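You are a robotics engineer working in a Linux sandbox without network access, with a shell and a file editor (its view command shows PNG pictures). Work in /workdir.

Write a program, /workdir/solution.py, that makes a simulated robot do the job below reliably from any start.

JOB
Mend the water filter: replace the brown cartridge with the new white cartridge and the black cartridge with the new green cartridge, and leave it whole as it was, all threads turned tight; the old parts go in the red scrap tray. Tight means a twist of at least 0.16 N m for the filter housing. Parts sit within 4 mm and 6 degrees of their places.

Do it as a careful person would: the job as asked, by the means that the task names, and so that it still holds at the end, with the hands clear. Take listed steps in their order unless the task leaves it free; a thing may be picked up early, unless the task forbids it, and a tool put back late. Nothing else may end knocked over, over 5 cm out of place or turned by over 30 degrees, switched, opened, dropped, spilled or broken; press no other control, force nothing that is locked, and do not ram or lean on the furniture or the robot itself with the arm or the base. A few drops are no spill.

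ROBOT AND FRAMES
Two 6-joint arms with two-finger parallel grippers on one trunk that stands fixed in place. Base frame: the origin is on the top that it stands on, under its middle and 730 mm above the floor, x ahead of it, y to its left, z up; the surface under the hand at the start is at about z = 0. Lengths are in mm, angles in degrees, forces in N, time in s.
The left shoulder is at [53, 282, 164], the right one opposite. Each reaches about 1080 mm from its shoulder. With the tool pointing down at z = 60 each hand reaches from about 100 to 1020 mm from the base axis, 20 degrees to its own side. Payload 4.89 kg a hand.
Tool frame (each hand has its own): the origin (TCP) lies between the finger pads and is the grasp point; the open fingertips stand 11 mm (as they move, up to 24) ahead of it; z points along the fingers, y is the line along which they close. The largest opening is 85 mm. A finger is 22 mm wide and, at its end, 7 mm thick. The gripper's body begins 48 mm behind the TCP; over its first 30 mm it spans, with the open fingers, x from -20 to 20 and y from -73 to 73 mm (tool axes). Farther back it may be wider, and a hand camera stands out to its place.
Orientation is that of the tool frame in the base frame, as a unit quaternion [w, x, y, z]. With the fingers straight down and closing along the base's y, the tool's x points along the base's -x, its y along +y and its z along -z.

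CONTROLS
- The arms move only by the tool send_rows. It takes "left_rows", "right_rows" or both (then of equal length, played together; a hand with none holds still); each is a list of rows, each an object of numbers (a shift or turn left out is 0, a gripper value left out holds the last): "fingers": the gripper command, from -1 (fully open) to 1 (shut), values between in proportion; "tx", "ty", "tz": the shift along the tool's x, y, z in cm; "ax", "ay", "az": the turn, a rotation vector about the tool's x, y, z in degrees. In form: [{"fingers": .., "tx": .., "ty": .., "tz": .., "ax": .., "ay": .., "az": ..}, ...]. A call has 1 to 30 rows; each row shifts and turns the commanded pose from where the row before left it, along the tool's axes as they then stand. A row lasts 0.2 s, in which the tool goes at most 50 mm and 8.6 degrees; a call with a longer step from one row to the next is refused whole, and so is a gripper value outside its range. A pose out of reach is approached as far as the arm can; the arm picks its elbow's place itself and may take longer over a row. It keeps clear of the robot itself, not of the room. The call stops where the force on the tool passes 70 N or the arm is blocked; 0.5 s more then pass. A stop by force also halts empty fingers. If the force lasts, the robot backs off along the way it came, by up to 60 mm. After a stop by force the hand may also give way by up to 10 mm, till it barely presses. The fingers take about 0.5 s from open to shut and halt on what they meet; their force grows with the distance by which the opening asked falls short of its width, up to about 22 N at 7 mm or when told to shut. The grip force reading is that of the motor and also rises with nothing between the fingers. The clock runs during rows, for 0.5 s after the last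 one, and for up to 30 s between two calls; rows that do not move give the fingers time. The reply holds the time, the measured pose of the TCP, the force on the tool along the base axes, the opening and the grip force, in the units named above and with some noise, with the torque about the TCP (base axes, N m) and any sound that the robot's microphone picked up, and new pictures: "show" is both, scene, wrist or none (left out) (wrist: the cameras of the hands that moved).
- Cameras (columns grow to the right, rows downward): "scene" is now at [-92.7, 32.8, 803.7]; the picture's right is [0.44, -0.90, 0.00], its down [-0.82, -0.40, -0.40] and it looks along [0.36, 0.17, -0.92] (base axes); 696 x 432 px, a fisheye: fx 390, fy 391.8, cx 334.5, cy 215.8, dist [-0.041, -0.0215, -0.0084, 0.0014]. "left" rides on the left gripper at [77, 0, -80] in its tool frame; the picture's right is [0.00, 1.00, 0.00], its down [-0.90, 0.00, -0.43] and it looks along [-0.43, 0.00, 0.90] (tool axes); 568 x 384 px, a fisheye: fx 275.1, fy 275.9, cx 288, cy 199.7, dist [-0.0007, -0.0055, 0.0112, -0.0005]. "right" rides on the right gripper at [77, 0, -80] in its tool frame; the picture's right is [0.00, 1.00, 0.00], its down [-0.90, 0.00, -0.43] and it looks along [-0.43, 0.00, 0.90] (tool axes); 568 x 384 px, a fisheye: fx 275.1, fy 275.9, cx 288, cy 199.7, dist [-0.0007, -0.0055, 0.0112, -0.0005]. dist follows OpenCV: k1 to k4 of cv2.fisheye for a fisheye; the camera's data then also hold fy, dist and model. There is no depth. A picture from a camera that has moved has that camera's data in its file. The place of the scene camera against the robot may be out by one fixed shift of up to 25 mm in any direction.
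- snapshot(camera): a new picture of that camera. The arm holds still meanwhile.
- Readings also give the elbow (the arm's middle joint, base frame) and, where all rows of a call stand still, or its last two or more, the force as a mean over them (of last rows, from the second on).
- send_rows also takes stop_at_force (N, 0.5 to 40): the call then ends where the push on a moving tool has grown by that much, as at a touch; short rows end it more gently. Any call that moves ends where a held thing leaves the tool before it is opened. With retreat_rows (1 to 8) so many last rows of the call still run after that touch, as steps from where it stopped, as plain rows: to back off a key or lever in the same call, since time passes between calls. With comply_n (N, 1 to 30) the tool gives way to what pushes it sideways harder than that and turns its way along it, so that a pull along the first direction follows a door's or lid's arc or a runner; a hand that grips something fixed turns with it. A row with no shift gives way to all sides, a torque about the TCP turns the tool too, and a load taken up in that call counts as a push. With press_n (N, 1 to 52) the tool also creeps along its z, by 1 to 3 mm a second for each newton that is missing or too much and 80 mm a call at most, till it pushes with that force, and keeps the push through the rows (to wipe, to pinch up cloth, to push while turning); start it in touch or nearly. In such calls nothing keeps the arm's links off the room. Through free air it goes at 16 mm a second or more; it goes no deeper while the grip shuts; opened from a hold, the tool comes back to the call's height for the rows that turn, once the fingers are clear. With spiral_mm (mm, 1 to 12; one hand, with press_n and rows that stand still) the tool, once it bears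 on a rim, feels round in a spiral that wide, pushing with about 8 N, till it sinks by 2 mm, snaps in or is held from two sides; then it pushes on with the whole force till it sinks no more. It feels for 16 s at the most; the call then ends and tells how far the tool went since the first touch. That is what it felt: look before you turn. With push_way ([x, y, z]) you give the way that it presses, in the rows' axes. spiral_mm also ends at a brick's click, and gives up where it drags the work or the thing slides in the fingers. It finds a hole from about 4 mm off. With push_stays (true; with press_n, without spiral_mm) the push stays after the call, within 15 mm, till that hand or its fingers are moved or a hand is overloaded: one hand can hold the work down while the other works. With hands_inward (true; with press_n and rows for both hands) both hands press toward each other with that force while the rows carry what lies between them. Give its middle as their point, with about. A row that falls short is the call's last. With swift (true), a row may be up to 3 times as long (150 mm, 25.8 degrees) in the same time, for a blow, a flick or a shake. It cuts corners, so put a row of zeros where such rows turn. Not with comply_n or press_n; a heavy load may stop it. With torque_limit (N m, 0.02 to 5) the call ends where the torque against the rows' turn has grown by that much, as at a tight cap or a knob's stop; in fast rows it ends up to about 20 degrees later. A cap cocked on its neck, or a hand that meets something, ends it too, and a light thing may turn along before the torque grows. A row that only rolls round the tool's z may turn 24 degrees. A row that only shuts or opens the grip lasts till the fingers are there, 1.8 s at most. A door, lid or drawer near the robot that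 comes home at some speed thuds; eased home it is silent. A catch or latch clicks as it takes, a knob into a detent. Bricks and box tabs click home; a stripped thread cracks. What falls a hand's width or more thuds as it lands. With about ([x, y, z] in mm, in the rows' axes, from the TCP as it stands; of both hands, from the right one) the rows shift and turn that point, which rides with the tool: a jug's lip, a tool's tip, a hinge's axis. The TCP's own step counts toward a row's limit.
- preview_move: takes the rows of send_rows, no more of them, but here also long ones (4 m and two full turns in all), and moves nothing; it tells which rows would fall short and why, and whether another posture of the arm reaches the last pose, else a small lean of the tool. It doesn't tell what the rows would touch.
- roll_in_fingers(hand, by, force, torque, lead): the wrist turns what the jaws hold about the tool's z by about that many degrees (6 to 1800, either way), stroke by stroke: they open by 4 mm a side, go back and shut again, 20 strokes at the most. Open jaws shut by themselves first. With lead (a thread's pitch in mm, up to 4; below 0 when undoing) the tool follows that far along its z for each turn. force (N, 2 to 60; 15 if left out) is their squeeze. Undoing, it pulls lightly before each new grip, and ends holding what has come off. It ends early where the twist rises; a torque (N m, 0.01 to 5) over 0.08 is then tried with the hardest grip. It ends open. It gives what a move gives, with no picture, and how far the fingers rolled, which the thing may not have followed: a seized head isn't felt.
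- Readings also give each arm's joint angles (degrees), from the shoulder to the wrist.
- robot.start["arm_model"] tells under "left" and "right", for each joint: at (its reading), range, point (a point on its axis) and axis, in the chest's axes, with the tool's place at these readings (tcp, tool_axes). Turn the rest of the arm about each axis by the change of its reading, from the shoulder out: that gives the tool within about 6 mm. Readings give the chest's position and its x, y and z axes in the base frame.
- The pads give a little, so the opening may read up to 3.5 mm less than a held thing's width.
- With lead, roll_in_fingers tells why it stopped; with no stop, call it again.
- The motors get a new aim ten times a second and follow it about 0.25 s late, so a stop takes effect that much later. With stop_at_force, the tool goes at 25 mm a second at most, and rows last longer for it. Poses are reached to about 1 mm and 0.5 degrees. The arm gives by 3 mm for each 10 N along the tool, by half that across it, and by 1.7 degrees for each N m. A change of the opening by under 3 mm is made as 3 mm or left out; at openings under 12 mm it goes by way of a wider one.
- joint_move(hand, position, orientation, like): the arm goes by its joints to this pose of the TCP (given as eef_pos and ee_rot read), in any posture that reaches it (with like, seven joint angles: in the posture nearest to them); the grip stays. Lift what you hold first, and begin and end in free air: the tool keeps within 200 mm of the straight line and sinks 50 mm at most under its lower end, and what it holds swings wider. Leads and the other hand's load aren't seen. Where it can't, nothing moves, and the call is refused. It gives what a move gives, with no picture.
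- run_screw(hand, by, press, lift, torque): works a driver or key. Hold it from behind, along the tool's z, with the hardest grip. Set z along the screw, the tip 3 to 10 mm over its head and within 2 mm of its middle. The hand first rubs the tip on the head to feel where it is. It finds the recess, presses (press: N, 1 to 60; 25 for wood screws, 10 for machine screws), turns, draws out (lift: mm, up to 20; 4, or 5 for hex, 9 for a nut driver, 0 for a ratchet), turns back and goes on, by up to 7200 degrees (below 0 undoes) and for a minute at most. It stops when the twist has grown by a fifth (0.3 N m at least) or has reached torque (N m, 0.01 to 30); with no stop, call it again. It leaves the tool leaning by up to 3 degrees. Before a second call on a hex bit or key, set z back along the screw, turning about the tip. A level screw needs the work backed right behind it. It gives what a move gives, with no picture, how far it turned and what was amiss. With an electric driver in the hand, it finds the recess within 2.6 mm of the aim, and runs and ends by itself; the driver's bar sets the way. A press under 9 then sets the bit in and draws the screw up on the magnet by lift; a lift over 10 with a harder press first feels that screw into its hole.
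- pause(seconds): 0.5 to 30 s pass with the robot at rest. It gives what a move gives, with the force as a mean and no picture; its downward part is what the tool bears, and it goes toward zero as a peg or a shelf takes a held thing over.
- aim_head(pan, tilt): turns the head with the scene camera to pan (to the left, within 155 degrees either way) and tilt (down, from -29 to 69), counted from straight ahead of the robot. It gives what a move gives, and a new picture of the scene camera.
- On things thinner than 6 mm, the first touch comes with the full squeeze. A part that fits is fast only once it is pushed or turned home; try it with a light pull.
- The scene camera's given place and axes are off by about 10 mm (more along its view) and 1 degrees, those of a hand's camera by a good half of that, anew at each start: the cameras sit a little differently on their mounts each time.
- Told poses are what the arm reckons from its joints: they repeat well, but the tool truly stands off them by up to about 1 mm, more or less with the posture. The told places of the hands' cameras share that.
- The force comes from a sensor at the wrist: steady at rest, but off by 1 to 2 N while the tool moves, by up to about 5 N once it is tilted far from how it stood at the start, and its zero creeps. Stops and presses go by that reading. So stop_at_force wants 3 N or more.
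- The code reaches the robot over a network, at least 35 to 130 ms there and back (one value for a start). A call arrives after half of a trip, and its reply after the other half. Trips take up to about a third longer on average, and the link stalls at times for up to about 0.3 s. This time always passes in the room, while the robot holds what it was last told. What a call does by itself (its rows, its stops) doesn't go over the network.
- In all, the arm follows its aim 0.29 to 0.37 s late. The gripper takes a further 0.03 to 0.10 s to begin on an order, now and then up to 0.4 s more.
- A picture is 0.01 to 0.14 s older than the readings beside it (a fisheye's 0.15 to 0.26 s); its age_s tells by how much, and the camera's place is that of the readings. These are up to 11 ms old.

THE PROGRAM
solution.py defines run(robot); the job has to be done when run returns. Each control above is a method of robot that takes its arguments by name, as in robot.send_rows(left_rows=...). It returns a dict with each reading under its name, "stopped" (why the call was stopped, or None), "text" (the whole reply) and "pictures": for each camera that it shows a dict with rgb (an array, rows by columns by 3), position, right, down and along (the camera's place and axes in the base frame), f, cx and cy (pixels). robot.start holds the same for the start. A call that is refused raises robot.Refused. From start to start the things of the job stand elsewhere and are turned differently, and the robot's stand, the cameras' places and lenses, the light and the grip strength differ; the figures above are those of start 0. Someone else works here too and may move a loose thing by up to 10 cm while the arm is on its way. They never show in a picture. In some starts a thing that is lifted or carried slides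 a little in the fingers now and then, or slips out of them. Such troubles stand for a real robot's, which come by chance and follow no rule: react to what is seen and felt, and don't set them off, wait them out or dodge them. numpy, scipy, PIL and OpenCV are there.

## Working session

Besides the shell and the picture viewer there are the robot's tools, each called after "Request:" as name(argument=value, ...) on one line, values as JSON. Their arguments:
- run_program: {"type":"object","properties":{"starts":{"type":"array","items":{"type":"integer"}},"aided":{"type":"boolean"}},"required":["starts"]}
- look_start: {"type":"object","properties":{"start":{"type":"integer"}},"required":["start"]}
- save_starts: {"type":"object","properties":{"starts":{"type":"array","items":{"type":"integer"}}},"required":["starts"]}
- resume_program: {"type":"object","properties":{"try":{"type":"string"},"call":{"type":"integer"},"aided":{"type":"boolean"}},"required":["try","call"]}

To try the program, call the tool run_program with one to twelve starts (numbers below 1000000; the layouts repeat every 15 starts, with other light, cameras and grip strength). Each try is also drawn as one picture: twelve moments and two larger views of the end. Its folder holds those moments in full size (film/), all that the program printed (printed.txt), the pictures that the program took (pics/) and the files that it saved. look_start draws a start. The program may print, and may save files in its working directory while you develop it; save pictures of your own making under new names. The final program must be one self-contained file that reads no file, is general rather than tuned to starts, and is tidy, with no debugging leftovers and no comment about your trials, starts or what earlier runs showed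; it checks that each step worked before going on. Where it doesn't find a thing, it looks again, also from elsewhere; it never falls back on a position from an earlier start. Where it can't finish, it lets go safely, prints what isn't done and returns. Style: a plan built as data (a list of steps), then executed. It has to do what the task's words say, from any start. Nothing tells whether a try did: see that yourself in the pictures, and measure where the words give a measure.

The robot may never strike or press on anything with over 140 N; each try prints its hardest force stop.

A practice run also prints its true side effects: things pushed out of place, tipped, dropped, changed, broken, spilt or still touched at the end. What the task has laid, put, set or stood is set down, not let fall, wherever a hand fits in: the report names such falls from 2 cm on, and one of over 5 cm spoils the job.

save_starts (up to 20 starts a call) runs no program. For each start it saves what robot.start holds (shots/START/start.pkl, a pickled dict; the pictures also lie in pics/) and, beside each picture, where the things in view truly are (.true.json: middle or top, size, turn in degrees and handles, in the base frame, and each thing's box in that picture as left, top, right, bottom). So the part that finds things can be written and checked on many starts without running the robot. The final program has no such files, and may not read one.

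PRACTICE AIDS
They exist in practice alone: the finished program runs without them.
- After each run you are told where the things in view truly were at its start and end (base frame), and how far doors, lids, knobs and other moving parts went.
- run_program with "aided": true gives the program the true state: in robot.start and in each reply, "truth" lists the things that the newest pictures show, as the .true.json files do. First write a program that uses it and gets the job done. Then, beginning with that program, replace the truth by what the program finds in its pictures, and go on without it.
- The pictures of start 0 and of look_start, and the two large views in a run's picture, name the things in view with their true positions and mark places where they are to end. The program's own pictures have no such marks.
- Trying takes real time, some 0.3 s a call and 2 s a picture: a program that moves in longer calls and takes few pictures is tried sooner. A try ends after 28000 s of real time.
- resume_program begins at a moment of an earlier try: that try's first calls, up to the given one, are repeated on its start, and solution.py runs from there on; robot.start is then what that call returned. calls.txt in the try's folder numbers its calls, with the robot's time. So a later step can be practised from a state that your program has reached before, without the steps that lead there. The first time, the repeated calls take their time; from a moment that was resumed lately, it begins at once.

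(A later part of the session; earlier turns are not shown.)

```bash
cd /workdir && cat src/d_arm.py src/e_job.py
```

```text
# ---------------------------------------------------------------------------------------------
# Moving
# ---------------------------------------------------------------------------------------------

WIDEST = 85.0
ROWS_PER_CALL = 30


class Unfinished(Exception):
    """The job cannot go on."""


class Setback(Exception):
    """A move went wrong, but the step can be tried anew."""


def told_frame(reply, side):
    w, x, y, z = reply[side + "_ee_rot"]
    frame = rigid(reply[side + "_eef_pos"])
    frame[:3, :3] = Rotation.from_quat([x, y, z, w]).as_matrix()
    return frame


def pose_of(frame):
    pitch = np.degrees(np.arctan2(frame[2, 0], -frame[2, 2]))
    return np.r_[frame[:3, 3], bearing(frame[:3, 1]) - 90, pitch]


def steps(start, frames):
    """The shift and the turn, in the tool's axes, from each frame to the next."""
    changes = inv(np.r_[[start], frames[:-1]]) @ frames
    return changes[:, :3, 3], Rotation.from_matrix(changes[:, :3, :3]).as_rotvec(degrees=True)


def rows_through(start, frames):
    shifts, turns = steps(start, frames)
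    return [dict(zip(("tx", "ty", "tz", "ax", "ay", "az"), row))
            for row in np.c_[shifts / 10, turns].round(5).tolist()]


class Arm:
    """The right arm. Pose is where it is meant to be; aim is the frame that its rows start from."""

    def __init__(self, robot):
        self.robot, self.reply = robot, robot.start
        self.aim = self.frame
        self.pose = pose_of(self.aim)

    @property
    def frame(self):
        return told_frame(self.reply, "right")

    @property
    def opening(self):
        return self.reply["right_gripper_width"]

    @property
    def force(self):
        return np.array(self.reply["right_force"])

    @property
    def twist(self):
        """The torque against a clockwise turn of the hand."""
        return self.reply["right_wrist_torque"][2]

    def send(self, rows, **options):
        self.reply = self.robot.send_rows(right_rows=rows, **options)

    def rest(self, **options):
        self.send([{}] * 2, **options)

    def picture(self):
        self.rest(show="wrist")
        return self.reply["pictures"]["right"]

    def open(self, width):
        self.send([{"fingers": 1 - 2 * min(width, WIDEST) / WIDEST}])

    def shut(self):
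        self.send([{"fingers": 1}])

    def follow(self, poses, **options):
        """Go through the poses, one to a row; tells whether the hand got to the last."""
        for first in range(0, len(poses), ROWS_PER_CALL):
            part = poses[first:first + ROWS_PER_CALL]
            frames = tool_frame(part)
            self.send(rows_through(self.aim, frames), **options)
            if self.reply["stopped"] or norm(self.frame[:3, 3] - part[-1, :3]) > 8:
                self.locate(np.vstack([self.pose, part]))
                return False
            self.pose, self.aim = part[-1], frames[-1]
        return True

    def locate(self, path):
        """Find where on the path the hand has stopped."""
        poses = np.vstack([path[:1]] + [between(a, b, 0.25, 0.25) for a, b in zip(path, path[1:])])
        offsets = inv(self.frame) @ tool_frame(poses)
        errors = norm(offsets[:, :3, 3], axis=1) + 40 * norm(offsets[:, :3, :3] - np.eye(3), axis=(1, 2))
        self.pose = poses[errors.argmin()].copy()
        self.aim = tool_frame(self.pose)
        if errors.min() > 4:
            self.aim = self.frame
            self.pose[:3] = self.aim[:3, 3]

    def move(self, pose, step=30, turn=7.5, **options):
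        return self.follow(between(self.pose, pose, step, turn), **options)

    def settle(self, pose, point=(0, 0, 0)):
        """Go to a pose close by, and work off most of what a point of the tool stands beside it."""
        self.move(pose, step=10)
        for _ in range(3):
            error = carried(self.frame, point) - carried(tool_frame(pose), point)
            if norm(error[:2]) < 0.6 and abs(error[2]) < 0.9:
                return
            self.aim = rigid(error / 2) @ self.aim
            self.move(pose)

    def turn(self, by, step, lead=0.0, **options):
        """Turn the upright hand anticlockwise, rising by the lead for each full turn."""
        return self.move(self.pose + [0, 0, lead * by / 360, by, 0], turn=step, **options)

    def raise_left(self):
        """Lift the left hand high over its side of the table; returns the room that it takes."""
        start = told_frame(self.reply, "left")
        swing = min(3.0, self.reply["left_joint angles"][0])
        goal = carried(rigid(SHOULDER * [1, -1, 0], -swing * UP), (377, -WRIST_SIDE, 630))
        rows = rows_through(start, tool_frame(between(pose_of(start), np.r_[goal, 0, 0], 35, 7.5)))
        for first in range(0, len(rows), ROWS_PER_CALL):
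            self.reply = self.robot.send_rows(left_rows=rows[first:first + ROWS_PER_CALL])
        place = self.reply["left_eef_pos"]
        if place[2] < 550:
            raise Unfinished("the left hand is in the way")
        return Body("left hand", [Slab((-110, -80, -20), (60, 160, 400))], rigid(place))


# ---------------------------------------------------------------------------------------------
# The work
# ---------------------------------------------------------------------------------------------

# Poses that overlook the table and keep the upper arm upright, away from whatever stands near it.
LOOKOUTS = np.array([(430, -60, 430, 0, 5), (410, -280, 400, 0, 5), (400, 60, 380, 0, 0),
                     (370, -100, 400, 0, 20), (420, -150, 380, 90, 0), (400, 0, 380, -80, 0)], float)
YAWS = np.arange(-135, 181, 15.0)
PITCHES = (0, 15, -15, 30, -30, 45, -45)
STROKE = (-110.0, 170.0)          # the yaws between which the hand turns a housing
HOVER = 55.0                      # height over a grasp from which the hand looks at it
SLACK = 20.0                      # how much wider than a thing the fingers open
TOUCH = 4.0                       # force at which a lowering hand stops
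TIGHT = 0.23                      # N m to which a housing is tightened
TRIES = 4


class Worker:
    """Looks, picks up and sets down, with an eye on everything that stands around."""

    def __init__(self, robot):
        self.arm, self.scene = Arm(robot), Scene()
        self.fixtures = []
        self.held, self.in_hand, self.width = None, None, None

    # -- room

    def obstacles(self, *without):
        return self.scene.known((self.held, *without)) + self.fixtures

    def balls(self):
        """Balls in the tool's frame that cover the hand and what it holds."""
        balls = hand_balls(self.arm.opening)
        if self.held is None:
            return balls
        load = self.held.balls()
        return np.vstack([balls, np.c_[carried(self.in_hand, load[:, :3]), load[:, 3]]])

    def cramping(self, poses, opening, *without):
        """The cost of coming down to each of the poses with the fingers this far open."""
        gaps = [clearances(raised(poses, rise), hand_balls(opening), self.obstacles(*without))
                for rise in (0, 40, 110)]
        return crowding(np.min(gaps, 0)) + abs(poses[:, 3] - self.arm.pose[3]) / 100

    def check(self, arrived=True):
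        """After a move: the hand still holds its load and was not stopped."""
        if self.held is not None and not arrived:
            self.arm.rest()
        if self.held is not None and abs(self.arm.opening - self.width) > 6:
            self.held.lost, piece, self.held = True, self.held, None
            raise Setback(f"the {piece.name} slipped out of the fingers")
        if not arrived:
            raise Setback("the hand was stopped on its way")

    def travel(self, pose):
        corners = route(self.arm.pose, pose, self.balls(), self.obstacles())
        if corners is None:
            raise Setback("there is no clear way for the hand")
        step = 35 if self.held is None else 20
        self.check(self.arm.follow(np.vstack(
            [between(a, b, step, 7.5) for a, b in zip([self.arm.pose] + corners, corners)])))

    # -- looking

    def view(self):
        """A picture; from it, how the hand's load sits in the fingers."""
        picture = self.arm.picture()
        tool = self.arm.frame
        view = View(picture, gripper(self.arm.opening, tool), self.scene.mount)
        self.check()
        if self.held is not None:
            self.held.frame = tool @ self.in_hand
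            if not self.scene.track_held(view, self.held, tool):
                raise Setback(f"the {self.held.name} does not show in the fingers")
            self.in_hand = inv(tool) @ self.held.frame
        return view

    def look(self):
        view = self.view()
        self.scene.review(view, self.held)
        return view

    def search(self, views, things):
        for view, thing in itertools.product(views, things):
            if thing.lost:
                self.scene.search(view, thing)

    def find(self, *things):
        """Look from one place after another till none of the things is lost; returns the views."""
        views = []
        for pose in [None, *LOOKOUTS, *raised(LOOKOUTS, -90)]:
            if not any(thing.lost for thing in things):
                break
            if pose is not None:
                if clearances(pose, self.balls(), self.obstacles()).min() < 10:
                    continue
                self.travel(pose)
            views.append(self.view())
            self.search(views[-1:], things)
        missing = [thing.name for thing in things if thing.lost]
        if missing:
            raise Unfinished("not to be seen: " + ", ".join(missing))
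        return views

    # -- choosing poses

    def grasps(self, piece):
        """The poses at which the fingers could close on the piece, and how wide it is there."""
        is_housing = piece in self.scene.housings
        if piece.lean < 20:
            point = piece.at(0, 0, KNOB_GRIP if is_housing else piece.length - 16)
            turns = itertools.product(YAWS, (0,) if is_housing else PITCHES)
            return np.array([(*point, *turn) for turn in turns]), KNOB_WIDTH if is_housing else 2 * piece.radius
        point = piece.middle + UP * max(28 - piece.radius, 0)
        turns = itertools.product(bearing(piece.axis) + 180 * np.arange(-1, 3), PITCHES)
        return np.array([(*point, *turn) for turn in turns]), 2 * piece.radius

    @staticmethod
    def placements(in_hand, feet, yaws):
        """The poses that stand a load upright with its foot at each of the places, at each yaw."""
        axis = in_hand[:3, 2]
        poses = np.array([(*foot, yaw, np.degrees(np.arctan2(axis[0], -axis[2])))
                          for foot in feet for yaw in yaws])
        poses[:, :3] -= tool_frame(poses)[:, :3, :3] @ in_hand[:3, 3]
        return poses

    def best_placement(self, piece, in_hand, width, goal):
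        """The least cost of setting the piece down at the goal, and the spot and yaw for it."""
        poses = self.placements(in_hand, carried(goal.support.frame, goal.spots), YAWS)
        costs = self.cramping(poses, width + SLACK, piece) + np.repeat(goal.costs, len(YAWS))
        best = costs.argmin()
        return costs[best], goal.spots[best // len(YAWS)], poses[best, 3]

    def best_grasp(self, piece, goal):
        """The grasp that leaves the most room, both for taking the piece and for setting it down."""
        poses, width = self.grasps(piece)
        costs = self.cramping(poses, width + SLACK, piece) + (poses[:, 4] / 15) ** 2
        best, least, placing = None, np.inf, {}
        for k in np.argsort(costs):
            if costs[k] >= least:
                break
            in_hand = inv(tool_frame(poses[k])) @ piece.frame
            slant = round(np.degrees(np.arctan2(in_hand[0, 2], -in_hand[2, 2])))
            if slant not in placing:
                placing[slant] = self.best_placement(piece, in_hand, width, goal)[0]
            if costs[k] + placing[slant] < least:
                best, least = poses[k], costs[k] + placing[slant]
        if best is None:
            raise Unfinished(f"there is no room to take the {piece.name} and set it down")
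        return best, width

    # -- picking up and setting down

    def approach(self, piece, pose, width):
        """Bring the open fingers round the piece, following it as the pictures show it."""
        offset = pose - np.r_[piece.middle, 0, 0]
        planned = piece.middle
        self.arm.open(width + SLACK)
        self.travel(raised(pose, HOVER))
        for rise in (HOVER, 0):
            if not self.scene.confirm(self.look(), piece) or norm(piece.middle - planned) > 10:
                raise Setback(f"the {piece.name} is not where it was")
            pose = offset + np.r_[piece.middle, 0, 0]
            self.arm.settle(raised(pose, rise))
            if rise:
                self.check(self.arm.move(pose, step=6, stop_at_force=TOUCH))

    def grip(self, piece, width):
        self.arm.shut()
        if abs(self.arm.opening - width) > 5:
            raise Setback(f"the fingers did not close on the {piece.name}")
        self.held, self.width = piece, self.arm.opening
        self.in_hand = inv(self.arm.frame) @ piece.frame

    def release(self):
        if self.held is not None:
            self.held.frame, self.held = self.arm.frame @ self.in_hand, None
        self.arm.open(max(self.width or 0, self.arm.opening) + SLACK)

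    def lift(self, piece):
        """Raise the piece clear of what it stands on, and see that it came along."""
        rise = 25 + self.scene.sheathed(piece, piece.socket)
        piece.socket = None
        self.check(self.arm.move(raised(self.arm.pose, rise), step=8))
        self.look()

    def set_down(self, piece, goal):
        """Lower the piece at the goal till it bears, and let go only if it is right down."""
        cost, spot, yaw = self.best_placement(piece, self.in_hand, self.width, goal)
        if not np.isfinite(cost):
            raise Unfinished(f"there is no room to set the {piece.name} down")

        def pose(rise):
            return raised(self.placements(self.in_hand, [goal.support.at(*spot)], [yaw])[0], rise)

        hover = 20 + self.scene.sheathed(piece, goal.socket)
        self.travel(pose(hover))
        for rise in (hover, 18) if hover > 60 else (hover,):
            if rise < hover:
                self.check(self.arm.move(pose(rise), step=6, stop_at_force=TOUCH))
            self.scene.track(self.look(), goal.support)
            if norm((pose(rise) - self.arm.pose)[:2]) > 12:
                raise Setback(f"the {piece.name} is not over its place")
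            self.arm.settle(pose(rise), self.in_hand[:3, 3])
        if self.arm.move(pose(5), step=3, stop_at_force=TOUCH):
            self.arm.move(pose(-5), step=1, stop_at_force=TOUCH)
        self.check()
        if abs(self.arm.frame[2, 3] - pose(0)[2]) > 3:
            self.check(self.arm.move(pose(hover), step=8))
            raise Setback(f"the {piece.name} did not go right down")
        self.release()
        piece.frame = rigid(goal.support.at(*spot))
        if goal.socket is not None:
            self.scene.seat(piece, goal.socket, spot[2] - DECK)
        self.check(self.arm.move(raised(self.arm.pose, HOVER), step=12))

    def back_off(self):
        """With an empty hand, open the fingers and rise clear of what is near them."""
        if self.held is None:
            self.release()
            self.arm.move(raised(self.arm.pose, np.clip(230 - self.arm.pose[2], 0, HOVER)), step=12)

    def persist(self, action):
        """Do the action, and after a setback do it anew."""
        for _ in range(TRIES):
            try:
                return action()
            except Setback as setback:
                reason = str(setback)
                print("Trying again:", reason)
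                self.back_off()
        raise Unfinished(reason)

    def bring(self, piece, make_goal):
        """Take the piece from wherever it is and stand it at the goal."""
        def action():
            self.find(*self.scene.missing())
            goal = make_goal(piece)
            if self.held is None:
                pose, width = self.best_grasp(piece, goal)
                self.approach(piece, pose, width)
                self.grip(piece, width)
                self.lift(piece)
            elif piece.socket is not None:
                self.lift(piece)
            self.set_down(piece, goal)
            if not self.scene.confirm(self.look(), piece):
                raise Setback(f"the {piece.name} does not stand where it was put")

        self.persist(action)


class Job(Worker):
    """The steps of the plan."""

    def __init__(self, robot):
        super().__init__(robot)
        self.sockets = {}

    def housing_of(self, colour):
        return self.scene.housings[self.sockets[colour]]

    def clear_left_arm(self):
        self.fixtures.append(self.arm.raise_left())
        self.arm.move(LOOKOUTS[0])

    def views_around_filter(self):
        views = []
        for yaw in (-90, 0, 90, 175):
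            poses = np.array([(*(self.scene.filter.middle[:2] - back * heading(np.radians(yaw))[:2]), 240, yaw, 0)
                              for back in (70, 35, 0)])
            costs = self.cramping(poses, self.arm.opening) + [0, 5, 10]
            if np.isfinite(costs.min()):
                self.travel(poses[costs.argmin()])
                views.append(self.view())
        return views

    def survey(self):
        """Find everything, calibrate the camera, and see which cartridge sits in which socket."""
        scene = self.scene

        def calibrate():
            scene.filter.lost = True
            views = self.find(scene.filter, scene.leaflet)[-1:] + self.views_around_filter()
            if not scene.calibrate(views):
                raise Setback("the views of the filter do not agree")
            return views

        views = self.persist(calibrate)
        red, green, blue = scene.colours_inside(views).T
        self.sockets = {"brown": int(np.argmax(green - blue)), "black": int(np.argmin(red))}
        if self.sockets["brown"] == self.sockets["black"] or max(green - blue) < 6:
            raise Unfinished("the old cartridges cannot be told apart")
        for old, new in SWAPS:
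            scene.cartridges[old], scene.cartridges[new] = cartridge(old), cartridge(new)
            scene.seat(scene.cartridges[old], self.sockets[old])
        scene.leaflet.lost = True
        self.search(views[:1], scene.missing())
        self.persist(lambda: self.find(*scene.missing()))

    def take_knob(self, piece, yaw):
        """Close the fingers on a housing's knob, coming from above or from the last stroke."""
        if norm(self.arm.pose[:3] - piece.at(0, 0, KNOB_GRIP)) > 8:
            self.find(*self.scene.missing())
            self.approach(piece, np.r_[piece.at(0, 0, KNOB_GRIP), yaw, 0], KNOB_WIDTH)
        else:
            self.check(self.arm.turn(yaw - self.arm.pose[3], 20))
            if not self.scene.confirm(self.look(), piece):
                raise Setback(f"the {piece.name} is not where it was")
            self.arm.settle(np.r_[piece.at(0, 0, KNOB_GRIP), yaw, 0])
        self.grip(piece, KNOB_WIDTH)

    def unscrew(self, colour):
        """Undo the housing stroke by stroke till a light pull lifts it, and lift it off."""
        piece = self.housing_of(colour)

        def action():
            for _ in range(8):
                self.take_knob(piece, STROKE[0])
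                self.check(self.arm.turn(STROKE[1] - STROKE[0], 15, LEAD))
                if (self.arm.frame @ self.in_hand)[2, 3] - self.scene.filter.at(0, 0, DECK)[2] > THREAD + 0.5:
                    if self.pulls_free():
                        return
                self.release()
            raise Unfinished(f"the {piece.name} does not come off")

        self.persist(action)

    def pulls_free(self):
        start = self.arm.pose
        self.arm.rest()
        load = self.arm.force[2]
        if self.arm.move(raised(start, 8), step=1, stop_at_force=3):
            self.arm.rest()
            if load - self.arm.force[2] < 2.5:
                return True
        self.check()
        self.arm.move(start, step=1)
        return False

    def park(self, colour):
        self.bring(self.housing_of(colour), self.scene.on_board)

    def scrap(self, colour):
        self.bring(self.scene.cartridges[colour], self.scene.in_tray)

    def fit_new(self, new, old):
        self.bring(self.scene.cartridges[new], lambda piece: self.scene.on_socket(piece, self.sockets[old]))

    def cover(self, colour):
        self.bring(self.housing_of(colour), lambda piece: self.scene.on_socket(piece, self.sockets[colour]))

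    def tighten(self, colour):
        """Screw the housing down, slowly over the last part, till the twist is reached."""
        piece = self.housing_of(colour)

        def action():
            for _ in range(8):
                self.take_knob(piece, STROKE[1])
                slack = self.arm.twist
                stroke = STROKE[1] - STROKE[0]
                quick = np.clip((piece.rise - 1) / LEAD * 360, 0, stroke)
                if not quick or self.arm.turn(-quick, 12, LEAD, torque_limit=0.1):
                    self.arm.turn(quick - stroke, 3, LEAD, torque_limit=0.1)
                self.check()
                while self.arm.pose[3] > STROKE[0] + 2 and self.steady_twist() - slack < TIGHT:
                    self.check(self.arm.turn(-2, 2, LEAD))
                twist = self.steady_twist() - slack
                self.release()
                if twist > TIGHT - 0.03:
                    return
            raise Unfinished(f"the {piece.name} does not become tight")

        self.persist(action)
        self.scene.confirm(self.look(), piece)
        self.back_off()
        if piece.rise > 2:
            raise Unfinished(f"the {piece.name} is jammed before it is right down")

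    def steady_twist(self):
        self.arm.rest()
        return self.arm.twist

    def withdraw(self):
        self.persist(lambda: self.travel(LOOKOUTS[0]))

    def let_go_safely(self):
        """Lower a load till it bears, open the fingers and rise."""
        if self.held is not None:
            self.arm.move(raised(self.arm.pose, 30 - self.arm.pose[2]), step=4, stop_at_force=TOUCH)
        self.release()
        self.back_off()
        with contextlib.suppress(Setback):
            self.travel(LOOKOUTS[0])


SWAPS = [("brown", "white"), ("black", "green")]

PLAN = [("move the left arm out of the way", Job.clear_left_arm),
        ("survey the table", Job.survey)]
for _old, _new in SWAPS:
    PLAN += [(f"unscrew the housing of the {_old} cartridge", Job.unscrew, _old),
             ("stand that housing on the board", Job.park, _old),
             (f"put the {_old} cartridge in the scrap tray", Job.scrap, _old),
             (f"fit the {_new} cartridge", Job.fit_new, _new, _old),
             (f"put the housing over the {_new} cartridge", Job.cover, _old),
             (f"tighten the housing of the {_new} cartridge", Job.tighten, _old)]
PLAN += [("take the hand clear", Job.withdraw)]


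def run(robot):
    job = Job(robot)
    for done, (title, step, *arguments) in enumerate(PLAN):
        try:
            step(job, *arguments)
        except (Unfinished, Setback, robot.Refused) as trouble:
            print(f"Could not {title}: {trouble}.")
            print("Not done: " + "; ".join(entry[0] for entry in PLAN[done:]) + ".")
            job.let_go_safely()
            return
    print("The filter is mended.")
```

```bash
cd /workdir && cat dev/debug.py dev/ed.py dev/vis.py dev/t_vis.py dev/load.py dev/build.sh; ls runs; ls runs/011_start*/ ; cat runs/011_start1/log.txt | tail -80
```

```text
# ---- debugging (not part of the final program)
import time as _time, traceback as _tb
np.set_printoptions(suppress=True, precision=1, linewidth=220)
_LOG = open("log.txt", "w", buffering=1)
_S = {"calls": 0, "depth": 0}
def _log(*a): print("  " * _S["depth"] + " ".join(str(x) for x in a), file=_LOG)
def _short(a):
    if isinstance(a, Body): return a.name
    if isinstance(a, np.ndarray): return str(a) if a.size < 8 else "[..]"
    if isinstance(a, (float, np.floating)): return "%.1f" % a
    if isinstance(a, tuple) and not isinstance(a, Goal): return "(" + ", ".join(map(_short, a)) + ")"
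    return str(a) if isinstance(a, (str, int, bool, np.bool_, type(None))) else type(a).__name__
def _wrap(cls, name, after=False):
    f = getattr(cls, name)
    def g(self, *a, **k):
        if not after: _log(name.upper(), *map(_short, a))
        _S["depth"] += 1; t = _time.process_time()
        try: r = f(self, *a, **k)
        except Exception as e:
            _S["depth"] -= 1; _log("!!", name, type(e).__name__, e); raise
        _S["depth"] -= 1
        if after: _log(name, *map(_short, a), "->", _short(r), "cpu %.1f" % (_time.process_time() - t))
        return r
    setattr(cls, name, g)
for _n in ("travel", "find", "approach", "grip", "release", "lift", "set_down", "back_off", "bring"): _wrap(Worker, _n)
for _n in ("best_grasp",): _wrap(Worker, _n, True)
for _n in ("take_knob", "pulls_free", "let_go_safely"): _wrap(Job, _n)
for _n in ("search", "calibrate"): _wrap(Scene, _n, True)
_send = Arm.send
def _dsend(self, rows, **o):
    _send(self, rows, **o); r = self.reply; _S["reply"] = r
    ex = [x for x in r["text"].split("\n") if not x.startswith(("left_", "right_", "chest", "head pan", "clock")) and "joints allow" not in x and x != r["stopped"]]
    _S["calls"] += 1
    if not (ex or r["stopped"] or o or len(rows) > 2 or "fingers" in rows[0] or abs(self.twist) > 0.1 or norm(self.force) > 3): return
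    if o.get("show") and not ex: return _log("> t%.1f" % r["clock"], "picture", pose_of(self.frame))
    _log("> t%.1f" % r["clock"], len(rows), o or "", pose_of(self.frame), "F", self.force, "T %.3f" % self.twist, "w", self.opening, (r["stopped"] or "").split(";")[0].replace("(right hand)", "").replace("the force on the tool changed by as much as was asked", "touch")[:150], ex or "")
Arm.send = _dsend
def _err(thing):
    names = {"filter": "water filter base", "scrap tray": "red scrap tray", "leaflet": "filter leaflet"}
    n = "filter housing" if thing.name.startswith("housing") else names.get(thing.name, thing.name)
    T = [t for t in _S.get("reply", {}).get("truth") or [] if t["name"] == n and "centre" in t]
    if not T: return ""
    m = thing.at(0, 21, 63) if thing.name == "filter" else thing.middle
    t = min(T, key=lambda t: norm(m - t["centre"]))
    return "err %s tilt %s" % ((m - t["centre"])[:3 if isinstance(thing, Piece) else 2], t["tilt"]) + (" yaw %s" % t["yaw"] if thing.name == "filter" else "")
_fit = fit
def fit(view, body, *a, **k):
    o = _fit(view, body, *a, **k); _S["fit"] = "n%d s%.2f" % (o.expected, o.support(body.frame)); return o
def _seen(name):
    f = getattr(Scene, name)
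    def g(self, view, thing, *a, **k):
        was = thing.middle; _S["fit"] = ""; r = f(self, view, thing, *a, **k)
        if name != "track" or r is False or (r and (not k or norm(thing.middle - was) > 6)):
            _log(name, thing.name, r, _S["fit"], thing.middle, "d", thing.middle - was, _err(thing), "lean %.1f rise %.1f" % (thing.lean, thing.rise) if isinstance(thing, Piece) else "yaw %.1f" % bearing(thing.frame[:3, 0]))
        return r
    setattr(Scene, name, g)
for _n in ("track", "confirm", "track_held"): _seen(_n)
def _step(title, f):
    def g(job, *a):
        _log("=====", title, "t", job.arm.reply["clock"], "cpu %.0f" % _time.process_time()); _S["job"] = job
        r = f(job, *a)
        if f.__name__ == "survey": _log("mount", job.scene.mount.round(2).tolist(), job.sockets, [(t.name, t.middle) for t in job.scene.known()])
        return r
    return g
PLAN = [(t, _step(t, f), *a) for t, f, *a in PLAN]
_run = run
def run(robot):
    try: _run(robot)
    except Exception: _log(_tb.format_exc()); raise
    _log("END cpu %.0f" % _time.process_time())
def sub(path, *pairs):
    s=open('/workdir/'+path).read()
    for a,b in pairs:
        assert s.count(a)==1, (path, a, s.count(a))
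        s=s.replace(a,b)
    open('/workdir/'+path,'w').write(s)
def cut(path, a, b, new):
    s=open('/workdir/'+path).read()
    assert s.count(a)==1, (path, a, s.count(a))
    i=s.index(a); j=s.index(b,i+1) if b else len(s)
    open('/workdir/'+path,'w').write(s[:i]+new+s[j:])
import sys, time, json; sys.path.insert(0,'/workdir/dev')
from sol import *
from load import *
np.set_printoptions(suppress=True, precision=2, linewidth=200)
NOMINAL=rigid((77,0,-80)); a=np.radians(25.44); NOMINAL[:3,:3]=np.array([[0,1,0],[-np.cos(a),0,-np.sin(a)],[-np.sin(a),0,np.cos(a)]]).T
def mkview(p, mount, opening=85):
    v=View(p,None,mount); v.hand=gripper(opening, v.told@inv(NOMINAL)); return v
def pix(view, X):
    x,y,z=np.moveaxis(carried(inv(view.frame),X),-1,0); o=np.hypot(x,y)+1e-9; t=np.arctan2(o,z); s=t*np.polyval([*view.lens['dist'][::-1],1],t*t)/o
    return np.stack([view.lens['cx']+view.lens['f']*s*x, view.lens['cy']+view.lens['fy']*s*y],-1)
def draw(view, pairs, S=2):
    img=cv2.resize(view.lens['rgb'],None,fx=S,fy=S,interpolation=cv2.INTER_CUBIC)
    for body, others in pairs:
        o=Outline(view,body,others,2.5)
        for part in body.tinted():
            f=body.frame@part.frame; P,O,sh=part.outline(carried(inv(f),[view.eye]),6)
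            for u in pix(view,carried(f,P[sh])): cv2.circle(img,tuple(((u+.5)*S-.5).round().astype(int).clip(-999,9999).tolist()),0,(255,0,255),-1)
        if len(o.points):
            e=o.misfit(body.frame)[2]
            for u,ee in zip(pix(view,carried(view.frame,o.edges)),e): cv2.circle(img,tuple(((u+.5)*S-.5).round().astype(int).tolist()),1,(0,255,0) if abs(ee)<1.3 else (255,0,0),-1)
    return img
def save(imgs, cols=2, path='/workdir/pics/m.png'):
    h,w=imgs[0].shape[:2]; W=np.zeros((h*((len(imgs)+cols-1)//cols),w*cols,3),np.uint8)
    for k,i in enumerate(imgs): W[k//cols*h:k//cols*h+h,k%cols*w:k%cols*w+w]=i
    cv2.imwrite(path,W[...,::-1])
def yaw(f): return np.degrees(np.arctan2(f[1,0],f[0,0]))
from vis import *
from layouts import layout
for s in map(int,sys.argv[1:]):
    P=run_pics(f'008_start{s}'); d=layout(s); sc=Scene(); V=[mkview(p,sc.mount) for p in P]
    for c in ('white','green'): sc.cartridges[c]=cartridge(c)
    out=[]
    for th in (sc.filter,sc.leaflet):
        t=time.time(); ok=sc.search(V[1],th); out.append(f'{th.name} {ok} {time.time()-t:.1f}s')
    t=time.time(); ok=sc.calibrate([V[i] for i in (1,3,4,6,7)])
    ym=d['black cartridge'][1]
    print(s,out,'calib',ok,sc.mount,f'{time.time()-t:.1f}s','filter',sc.filter.middle-[475,ym,12],round(yaw(sc.filter.frame),2))
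    tr={sc.tray:(475,ym+335),sc.leaflet:d['leaflet'][:2],sc.board:(475,ym+20),**{sc.cartridges[c]:d[c+' cartridge'][:2] for c in ('white','green')}}
    for th in tr:
        t=time.time(); ok=sc.search(V[1],th)
        sup=[]
        if ok:
            for v in V:
                b,o=sc.stand_in(th); n=Outline(v,b,o,1).expected
                if n>=ENOUGH: sup.append('%d:%.2f(%.1f)'%(n,fit(v,b,o,RESTING).support(b.frame),norm(b.middle[:2]-tr[th])))
                else: sup.append('-')
        print('   ',th.name,ok,f'{time.time()-t:.1f}s',th.middle[:2]-tr[th] if ok else '', round(yaw(th.frame),1) if ok else '', ' '.join(sup))
    sup=[]
    for v in V:
        b,o=sc.stand_in(sc.filter); ol=fit(v,b,o,RESTING); sup.append('%d:%.2f(%.1f)'%(ol.expected,ol.support(b.frame),norm(b.middle[:2]-[475,ym])))
    print('    filter',' '.join(sup))
    print('    colours',*sc.colours_inside([V[i] for i in (0,1,3,4,6,7)]).round())
    save([draw(V[i],[sc.stand_in(t) for t in [sc.board,sc.tray,sc.leaflet,sc.filter,*sc.cartridges.values()] if t.frame is not None],2)[::1] for i in (1,3)],1)
import json, glob, numpy as np, cv2
def load_pic(path):
    d = json.load(open(path.replace('.png', '.json')))
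    d['rgb'] = cv2.imread(path)[..., ::-1].copy()
    return d
def run_pics(run, cam='right'):
    return [load_pic(f) for f in sorted(glob.glob(f'/workdir/runs/{run}/pics/*_{cam}.png'))]
#!/bin/sh
# usage: dev/build.sh [debug files...]
cd /workdir && cat src/*.py > dev/sol.py && cat dev/sol.py "$@" > solution.py && python3 -m py_compile solution.py && wc -l solution.py
002_start0
003_start0
004_start0
005_start0
006_start0
007_start0
008_start0
008_start10
008_start11
008_start12
008_start13
008_start14
008_start4
008_start5
008_start6
008_start8
008_start9
009_start0
010_start0
011_start0
011_start1
runs/011_start0/:
calls.txt
film
film.png
log.txt
pics
printed.txt
solution.py

runs/011_start1/:
calls.txt
film
film.png
log.txt
pics
printed.txt
solution.py
    RELEASE
      > t143.4 1  [ 433.8  356.1   95.3 -195.1   14.5] F [0.5 0.6 0.4] T -0.020 w 58.0  
    > t145.1 5  [ 433.7  356.2  150.2 -195.    14.5] F [ 0.5  0.9 -0.3] T -0.020 w 58.0  
  > t146.2 picture [ 433.7  356.1  150.  -195.1   14.5]
  confirm brown cartridge True n168 s0.81 [434.4 355.9  63.5] d [-0.2  0.3  0. ] err [ 0.4 -1.1 -0.5] tilt 0 lean 0.0 rise -32.0
===== fit the white cartridge t 146.2 cpu 10
BRING white cartridge function
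  FIND
  best_grasp white cartridge Goal -> ([ 509.8 -182.5   91.    90.     0. ], 38) cpu 0.1
  APPROACH white cartridge [ 509.8 -182.5   91.    90.     0. ] 38
    > t147.4 1  [ 433.6  356.1  150.  -195.1   14.5] F [ 0.4  0.5 -0.7] T -0.010 w 58.0  
    TRAVEL [ 509.8 -182.5  146.    90.     0. ]
      > t152.4 21  [ 511.1 -182.9  144.1 -269.7   -0.2] F [ 0.1  0.2 -0.1] T 0.020 w 58.0  
    > t153.4 picture [ 510.9 -182.7  144.2 -269.7   -0.1]
    confirm white cartridge True n150 s0.81 [ 510.  -182.2   59.5] d [0.2 0.3 0. ] err [-0.  -1.2 -0.5] tilt 0 lean 0.0 rise -36.0
    > t160.1 10 {'stop_at_force': 4.0} [ 509.6 -181.9   91.3 -269.7   -0.1] F [-0.2  0.   0. ] T 0.020 w 58.0  
    > t161.2 picture [ 509.5 -181.9   91.3 -269.7   -0.1]
    confirm white cartridge True n137 s0.63 [ 510.  -181.5   59.5] d [0.  0.7 0. ] err [-0.  -0.5 -0.5] tilt 0 lean 0.0 rise -36.0
  GRIP white cartridge 38
    > t166.0 1  [ 510.  -181.9   91.2 -269.7   -0.2] F [0.9 0.6 1.8] T 0.030 w 38.0  
  LIFT white cartridge
    > t167.4 4  [ 510.3 -181.5  115.7 -269.7   -0.1] F [ 0.   0.  -0.7] T 0.010 w 38.0  
    > t168.5 picture [ 510.3 -181.5  115.5 -269.7   -0.1]
    track_held white cartridge True n112 s0.76 [ 510.  -183.7   87.4] d [-0.2 -2.6  3.6] err [-0.  -2.7  3.4] tilt 0 lean 1.4 rise -36.0
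  SET_DOWN white cartridge Goal
    TRAVEL [475.2 -54.3 164.6  90.    1.1]
      > t173.2 19  [ 475.1  -54.5  164.4 -269.8    0.7] F [-0.2 -0.1 -0.9] T 0.020 w 38.0  
    > t174.3 picture [ 474.9  -54.6  164.4 -269.8    0.7]
    track_held white cartridge True n24 s0.72 [474.9 -56.1 136.3] d [ 0.2  1.1 -0. ] err [-0.1 -1.1  3.3] tilt 1 lean 1.9 rise -36.0
    track filter True n76 s0.67 [474.4  32.5  12. ] d [ 0.  -0.3  0. ] err [-0.8 -2.5] tilt 0 yaw 90.0 yaw 0.3
    > t178.4 12 {'stop_at_force': 4.0} [ 475.2  -55.1  128.4 -269.8    2.3] F [ 0.1  0.5 -0.6] T 0.030 w 38.0  
    > t180.1 11 {'stop_at_force': 4.0} [ 474.9  -55.1  127.3 -269.8    2.3] F [ 0.2 -0.1  0.3] T 0.040 w 38.0 stopped in row 5 : touch 
    > t181.8 5  [ 475.   -55.1  164.7 -269.8    2.3] F [-0.1  0.2 -1.3] T 0.020 w 38.0  
  !! set_down Setback the white cartridge did not go right down
  BACK_OFF
  FIND
  SET_DOWN white cartridge Goal
    TRAVEL [475.2 -55.1 164.5  90.    2.6]
      > t183.1 3  [ 475.   -55.1  164.5 -269.8    2.3] F [ 0.   0.1 -1.6] T 0.020 w 38.0  
    > t184.1 picture [ 475.   -55.1  164.5 -269.8    2.3]
    track_held white cartridge True n23 s0.71 [474.5 -56.8 136.6] d [-0.4  0.5  0.2] err [ 0.5 -0.8  3.6] tilt 0 lean 2.5 rise -36.0
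    track filter True n71 s0.70 [475.3  32.7  12. ] d [0.9 0.2 0. ] err [ 0.4 -2.3] tilt 0 yaw 90.0 yaw -0.3
    > t187.8 12 {'stop_at_force': 4.0} [ 474.9  -54.1  140.2 -269.8    4.2] F [-0.4  0.6 -1.4] T 0.000 w 38.0 stopped in row 10 : touch 
    > t189.1 3  [ 474.8  -55.1  164.4 -269.8    4.5] F [ 0.2 -0.2 -1.6] T -0.010 w 38.0  
  !! set_down Setback the white cartridge did not go right down
  BACK_OFF
  FIND
  SET_DOWN white cartridge Goal
    TRAVEL [475.3 -54.4 164.3  90.    4.8]
      > t190.4 3  [ 474.7  -55.   164.9 -269.8    4.5] F [ 0.2  0.  -1.1] T 0.010 w 38.0  
    > t191.5 picture [ 474.7  -55.   164.9 -269.8    4.5]
    track_held white cartridge True n25 s0.63 [474.7 -56.9 136.7] d [ 0.5  1.  -0.4] err [ 0.7 -0.9  3.7] tilt 1 lean 2.1 rise -36.0
    track filter True n67 s0.71 [475.   32.7  12. ] d [-0.3 -0.   0. ] err [ 0.  -2.3] tilt 0 yaw 90.0 yaw 0.0
    > t194.8 12 {'stop_at_force': 4.0} [ 474.3  -55.3  146.7 -269.8    6.2] F [ 0.4  0.2 -1.4] T 0.000 w 38.0 stopped in row 8 : touch 
    > t196.1 3  [ 474.1  -55.8  164.7 -269.8    6.2] F [ 0.2  0.2 -1.7] T -0.010 w 38.0  
  !! set_down Setback the white cartridge did not go right down
  BACK_OFF
  FIND
  SET_DOWN white cartridge Goal
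    TRAVEL [475.1 -54.5 164.6  90.    6.5]
      > t197.4 3  [ 474.1  -55.7  164.6 -269.8    6.2] F [ 0.   0.1 -1.4] T 0.000 w 38.0  
    > t198.5 picture [ 474.1  -55.7  164.6 -269.8    6.2]
    track_held white cartridge True n24 s0.69 [473.6 -56.9 136.2] d [-0.7  1.5 -0.3] err [-0.4  1.1  3.2] tilt 2 lean 2.0 rise -36.0
    track filter True n67 s0.74 [474.7  32.8  12. ] d [-0.3  0.1  0. ] err [-0.3 -2.2] tilt 0 yaw 90.0 yaw -0.0
    > t203.4 12 {'stop_at_force': 4.0} [ 475.1  -55.1  148.6 -269.8    7.9] F [0.5 0.1 0.7] T 0.010 w 38.0 stopped in row 7 : touch 
    > t204.7 3  [ 475.3  -55.2  165.2 -269.8    7.9] F [ 0.1 -0.1 -1.4] T -0.010 w 38.0  
  !! set_down Setback the white cartridge did not go right down
  BACK_OFF
!! bring Unfinished the white cartridge did not go right down
LET_GO_SAFELY
  > t206.6 30 {'stop_at_force': 4.0} [ 475.   -55.3  148.7 -269.8    7.9] F [0.3 0.4 0. ] T 0.020 w 38.0 stopped in row 6 : touch 
  RELEASE
    > t207.6 1  [ 475.   -55.3  148.6 -269.8    7.9] F [ 0.1  0.1 -0.1] T 0.030 w 58.0  
  BACK_OFF
    RELEASE
      > t208.7 1  [ 475.   -55.3  148.6 -269.8    7.9] F [ 0.4  0.4 -0.5] T 0.020 w 78.8  
    > t210.4 5  [ 474.7  -55.4  203.9 -269.8    7.9] F [ 0.   0.5 -0.8] T 0.020 w 78.8  
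  TRAVEL [430. -60. 430.   0.   5.]
    > t214.1 15  [430.1 -61.6 430.3   0.1   5.2] F [-0.1  0.2 -0.5] T 0.000 w 78.8  
END cpu 12
```

```bash
cd /workdir && ls runs/011_start1/pics | tr '\n' ' '; grep -n picture runs/011_start1/log.txt | wc -l; cat dev/mont.py; head -120 runs/011_start1/log.txt
```

```text
000_left.json 000_left.png 000_right.json 000_right.png 000_scene.json 000_scene.png 003_right.json 003_right.png 007_right.json 007_right.png 009_right.json 009_right.png 012_right.json 012_right.png 015_right.json 015_right.png 020_right.json 020_right.png 025_right.json 025_right.png 033_right.json 033_right.png 041_right.json 041_right.png 056_right.json 056_right.png 059_right.json 059_right.png 068_right.json 068_right.png 073_right.json 073_right.png 076_right.json 076_right.png 081_right.json 081_right.png 085_right.json 085_right.png 094_right.json 094_right.png 098_right.json 098_right.png 105_right.json 105_right.png 113_right.json 113_right.png 116_right.json 116_right.png 123_right.json 123_right.png 128_right.json 128_right.png 134_right.json 134_right.png 24
import sys
from PIL import Image
def mont(files,out,cols=2,scale=1.0,crop=None):
    ims=[Image.open(f).convert('RGB') for f in files]
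    if crop: ims=[i.crop(crop) for i in ims]
    ims=[i.resize((int(i.width*scale),int(i.height*scale)),Image.LANCZOS) for i in ims]
    w=max(i.width for i in ims);h=max(i.height for i in ims)
    W=Image.new('RGB',(w*cols,h*((len(ims)+cols-1)//cols)))
    for k,i in enumerate(ims): W.paste(i,((k%cols)*w,(k//cols)*h))
    W.save(out)
if __name__=='__main__':
    import argparse
    a=argparse.ArgumentParser();a.add_argument('files',nargs='+');a.add_argument('-o',default='pics/m.png');a.add_argument('-c',type=int,default=2);a.add_argument('-s',type=float,default=1);a.add_argument('--crop')
    a=a.parse_args(); mont(a.files,a.o,a.c,a.s,tuple(map(int,a.crop.split(','))) if a.crop else None)
===== move the left arm out of the way t 0.0 cpu 0
> t4.2 6  [430.2 -60.  430.2  -0.2   4.8] F [-0.1 -0.7 -0.7] T 0.000 w 85.2  
===== survey the table t 4.2 cpu 0
FIND filter leaflet
  > t5.2 picture [430.3 -59.9 430.2  -0.2   5. ]
  search View filter -> True cpu 1.2
  search View leaflet -> True cpu 0.2
TRAVEL [479.1 104.8 240.  -90.    0. ]
  > t10.4 15  [478.9 105.  240.2 -90.    0.1] F [0.4 0.2 0.4] T 0.010 w 85.2  
> t11.4 picture [478.9 104.9 240.3 -90.    0.2]
TRAVEL [409.1  34.8 240.    0.    0. ]
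  > t15.0 14  [409.4  35.3 240.3  -0.   -0.1] F [0.  0.5 0. ] T 0.010 w 85.2  
> t16.0 picture [409.4  35.4 240.2  -0.1  -0.1]
TRAVEL [479.1 -35.2 240.   90.    0. ]
  > t19.5 14  [478.6 -34.5 239.9  90.   -0. ] F [-0.1  0.5 -0.3] T 0.020 w 85.2  
> t20.6 picture [478.6 -34.5 240.   90.   -0. ]
TRAVEL [548.9  28.7 240.  175.    0. ]
  > t24.1 14  [ 548.8   29.2  240.3 -184.9   -0.2] F [-0.7 -0.1  0.1] T 0.010 w 85.2  
> t25.2 picture [ 548.8   29.2  240.3 -185.    -0.2]
calibrate list -> True cpu 0.5
search View leaflet -> True cpu 0.2
search View scrap tray -> True cpu 0.3
search View board -> True cpu 0.8
search View white cartridge -> True cpu 0.3
search View green cartridge -> True cpu 0.1
FIND
mount [-2.82, -2.94, -6.38, -0.16, 0.17, 0.52, -0.37] {'brown': 0, 'black': 1} [('board', array([475.5,  53.2,   0. ])), ('leaflet', array([197.6, -86. ,   0. ])), ('scrap tray', array([476.1, 368.3,  12. ])), ('filter', array([475.5,  34.1,  12. ])), ('housing 1', array([475.2, -55.9, 111. ])), ('housing 2', array([475.5,  34.1, 111. ])), ('housing 3', array([475.8, 124.1, 111. ])), ('brown cartridge', array([475.2, -55.9,  95.5])), ('white cartridge', array([ 509.8, -182.5,   59.5])), ('black cartridge', array([475.5,  34.1,  95.5])), ('green cartridge', array([ 444.5, -238.3,   59.5]))]
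===== unscrew the housing of the brown cartridge t 25.2 cpu 4
TAKE_KNOB housing 1 -110.0
  FIND
  APPROACH housing 1 [ 475.2  -55.9  180.5 -110.     0. ] 43.0
    > t28.4 1  [ 548.7   29.2  240.3 -185.    -0.2] F [-0.7  0.2 -0.1] T 0.010 w 63.2  
    TRAVEL [ 475.2  -55.9  235.5 -110.     0. ]
      > t35.1 30  [492.3 -35.8 237.7 -42.5  -0. ] F [-0.3  0.5 -0.2] T 0.020 w 63.2  
      > t37.8 10  [ 474.4  -55.8  236.6 -110.     0.1] F [0.3 0.1 0. ] T 0.010 w 63.2  
    > t38.9 picture [ 474.4  -55.8  236.5 -110.     0.1]
    track filter True n220 s0.88 [475.6  34.   12. ] d [ 0.1 -0.   0. ] err [ 0.7 -1. ] tilt 0 yaw 90.0 yaw -0.3
    confirm housing 1 True n119 s0.84 [475.2 -55.8 111.4] d [-0.   0.1  0.4] err [ 0.2 -0.8  0.4] tilt 0 lean 0.0 rise 0.4
    > t43.8 10 {'stop_at_force': 4.0} [ 475.4  -55.3  181.  -110.     0.1] F [-0.1  0.4  0.4] T 0.020 w 63.2  
    > t44.9 picture [ 475.4  -55.3  181.2 -110.     0.1]
    track filter True n231 s0.83 [475.6  34.3  12. ] d [-0.   0.2  0. ] err [ 0.6 -0.7] tilt 0 yaw 90.0 yaw -0.2
    confirm housing 1 True n123 s0.86 [475.3 -56.  110.6] d [ 0.1 -0.1 -0.8] err [ 0.3 -1.  -0.4] tilt 0 lean 0.0 rise -0.4
  GRIP housing 1 43.0
    > t48.0 1  [ 475.   -56.2  180.5 -110.     0.2] F [-0.6  0.4  0.2] T 0.020 w 42.5  
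> t52.4 19  [ 474.7  -55.3  183.7 -189.8    0.1] F [-2.9  2.7 -2.1] T -0.050 w 42.5  
RELEASE
  > t53.5 1  [ 475.6  -56.2  184.7 -189.8    0.1] F [-0.2  0.2 -0.2] T 0.020 w 62.5  
TAKE_KNOB housing 1 -110.0
  > t57.0 14  [ 475.5  -56.1  184.2 -110.1    0.1] F [-0.4  0.  -0.1] T 0.010 w 62.5  
  > t58.1 picture [ 475.5  -56.1  184.2 -110.     0. ]
  track filter True n233 s0.68 [475.7  33.9  12. ] d [ 0.1 -0.4  0. ] err [ 0.8 -1.1] tilt 0 yaw 90.0 yaw -0.2
  confirm housing 1 True n122 s0.79 [475.4 -56.1 114. ] d [ 0.5 -0.6  0.2] err [ 0.4 -1.1  0. ] tilt 0 lean 0.0 rise 3.0
  GRIP housing 1 43.0
    > t60.9 1  [ 475.2  -55.9  185.  -109.8    0.1] F [-0.6 -0.1 -0.2] T 0.010 w 42.8  
> t65.4 19  [ 475.1  -55.6  188.2 -189.6    0. ] F [-3.6  2.9 -0.2] T -0.030 w 42.8  
RELEASE
  > t66.9 1  [ 475.   -55.5  188.2 -189.4    0.1] F [-0.2 -0.1 -0.4] T 0.010 w 62.8  
TAKE_KNOB housing 1 -110.0
  > t70.4 14  [ 476.   -56.1  188.  -110.4   -0.3] F [0.1 0.2 0. ] T 0.020 w 62.8  
  > t71.5 picture [ 476.   -56.1  188.1 -110.1   -0.3]
  track filter True n238 s0.69 [475.8  33.9  12. ] d [0.1 0.1 0. ] err [ 0.8 -1.1] tilt 0 yaw 90.0 yaw -0.2
  confirm housing 1 True n122 s0.80 [475.4 -55.9 117.4] d [ 0.6 -0.   0.2] err [ 0.4 -0.9 -0.6] tilt 0 lean 0.0 rise 6.4
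  GRIP housing 1 43.0
    > t77.0 1  [ 474.7  -56.1  187.3 -110.    -0.2] F [-0.6  0.1 -0.1] T 0.000 w 42.0  
> t81.5 19  [ 475.   -55.9  191.1 -189.6   -0. ] F [-0.5  0.7 -1.2] T 0.010 w 42.0  
PULLS_FREE
  > t84.8 8 {'stop_at_force': 3} [ 474.8  -56.   199.4 -189.9    0.1] F [-0.4  0.1 -1.5] T 0.010 w 42.0  
===== stand that housing on the board t 85.9 cpu 5
BRING housing 1 method
  FIND
  LIFT housing 1
    > t89.4 14  [ 474.9  -56.   311.3 -189.9    0.1] F [ 0.3  0.3 -0.9] T 0.010 w 42.0  
    > t90.5 picture [ 475.   -56.   311.1 -189.9    0.1]
    track_held housing 1 True n93 s0.88 [475.2 -56.1 240.8] d [-0.4  0.2 -0.4] err [ 0.2 -1.1 -0.2] tilt 0 lean 0.4 rise 6.4
  SET_DOWN housing 1 Goal
    TRAVEL [ 376.6 -312.2  165.3  150.     0.5]
      > t95.6 20  [ 376.4 -312.6  166.4 -209.5    0.5] F [-0.4  0.3 -1. ] T 0.030 w 42.0  
    > t96.7 picture [ 376.4 -312.4  166.4 -209.5    0.5]
    track_held housing 1 True n93 s0.86 [ 377.3 -313.8   96.7] d [ 0.6 -0.3  0.5] err [ 0.3 -0.8 -0.3] tilt 0 lean 0.3 rise 6.4
    > t101.2 5 {'stop_at_force': 4.0} [ 376.4 -311.8  149.6 -209.5    0.5] F [-0.3  0.1 -0.4] T 0.010 w 42.0  
    > t103.3 10 {'stop_at_force': 4.0} [ 376.4 -311.8  145.3 -209.5    0.5] F [-0.7  0.2  0.4] T 0.020 w 42.0 stopped in row 8 : touch 
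    RELEASE
      > t104.4 1  [ 376.4 -311.8  145.2 -209.5    0.5] F [-0.3  0.   0. ] T 0.020 w 62.0  
    > t106.1 5  [ 375.8 -311.8  200.5 -209.5    0.5] F [-0.4  0.4 -0.7] T -0.010 w 62.0  
  > t107.2 picture [ 375.8 -311.8  200.3 -209.5    0.5]
  confirm housing 1 True n118 s0.89 [ 377.  -313.1   75. ] d [0.2 0.3 0. ] err [-0.  -1.1  0. ] tilt 0 lean 0.0 rise -36.0
===== put the brown cartridge in the scrap tray t 107.2 cpu 6
BRING brown cartridge method
  FIND
  best_grasp brown cartridge Goal -> ([475.4 -56.1 127.  105.   15. ], 38) cpu 1.9
  APPROACH brown cartridge [475.4 -56.1 127.  105.   15. ] 38
    > t110.1 1  [ 375.8 -311.8  200.3 -210.1    0.5] F [-0.5  0.3 -0.3] T 0.010 w 58.0  
    TRAVEL [475.4 -56.1 182.  105.   15. ]
      > t112.8 10  [ 475.1  -55.3  181.7 -254.7   14.9] F [-0.7  0.  -0.6] T 0.040 w 58.0  
    > t113.9 picture [ 475.1  -55.5  181.9 -254.7   14.9]
    track filter True n120 s0.71 [475.6  32.9  12. ] d [-0.1 -1.1  0. ] err [ 0.7 -2.1] tilt 0 yaw 90.0 yaw -0.3
    confirm brown cartridge True n142 s0.81 [474.9 -55.8  96.6] d [-0.5  0.3  1.1] err [-0.1 -0.8  0.6] tilt 0 lean 0.0 rise 1.1
    > t117.9 10 {'stop_at_force': 4.0} [ 474.8  -55.5  128.2 -254.7   14.9] F [-0.2  0.2 -0.1] T 0.010 w 58.0  
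    > t119.0 picture [ 474.7  -55.6  128.3 -254.7   14.9]
    track filter True n75 s0.66 [474.3  32.8  12. ] d [-1.3 -0.   0. ] err [-0.7 -2.2] tilt 0 yaw 90.0 yaw 0.2
    confirm brown cartridge True n124 s0.80 [474.6 -55.1  95.5] d [-0.3  0.7 -1.1] err [-0.4 -0.1 -0.5] tilt 0 lean 0.0 rise 0.0
  GRIP brown cartridge 38
    > t121.8 1  [ 474.5  -54.6  127.4 -254.7   14.9] F [-0.2  0.3 -0.5] T 0.020 w 38.0  
  LIFT brown cartridge
    > t123.6 6  [ 474.2  -54.6  173.7 -254.7   14.8] F [-0.6  0.1 -2.1] T 0.020 w 38.0  
    > t124.7 picture [ 474.2  -54.7  173.5 -254.7   14.9]
    track_held brown cartridge True n139 s0.83 [474.4 -56.2 142.2] d [ 0.1 -1.   0.6] err [ 0.4 -1.2  0.2] tilt 0 lean 0.3 rise 0.0
  SET_DOWN brown cartridge Goal
    TRAVEL [434.6 355.2 114.8 165.   15. ]
      > t132.6 30  [ 433.6  355.3  170.1 -195.    14.6] F [ 0.3  0.4 -0.3] T -0.010 w 38.0  
      > t133.9 3  [ 433.2  355.2  116.1 -195.    15. ] F [ 0.   0.4 -0.4] T 0.000 w 38.0  
    > t135.0 picture [ 433.4  355.1  116.  -195.    15. ]
    track_held brown cartridge True n137 s0.75 [434.3 354.8  84.2] d [-0.5  0.2 -0.5] err [ 0.3 -0.2  0.2] tilt 0 lean 0.3 rise 0.0
    track scrap tray True n98 s0.88 [474.9 369.5  12. ] d [-1.2  1.2  0. ] err [-0.1 -0.5] tilt 0 yaw -0.2
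    > t139.7 5 {'stop_at_force': 4.0} [ 434.4  356.4  100.4 -195.1   14.5] F [-0.6  0.2 -0.4] T -0.010 w 38.0  
    > t141.9 10 {'stop_at_force': 4.0} [ 433.8  356.1   95.4 -195.1   14.5] F [0.  0.5 0.9] T -0.010 w 38.0 stopped in row 9 : touch 
    RELEASE
      > t143.4 1  [ 433.8  356.1   95.3 -195.1   14.5] F [0.5 0.6 0.4] T -0.020 w 58.0  
    > t145.1 5  [ 433.7  356.2  150.2 -195.    14.5] F [ 0.5  0.9 -0.3] T -0.020 w 58.0  
  > t146.2 picture [ 433.7  356.1  150.  -195.1   14.5]
```

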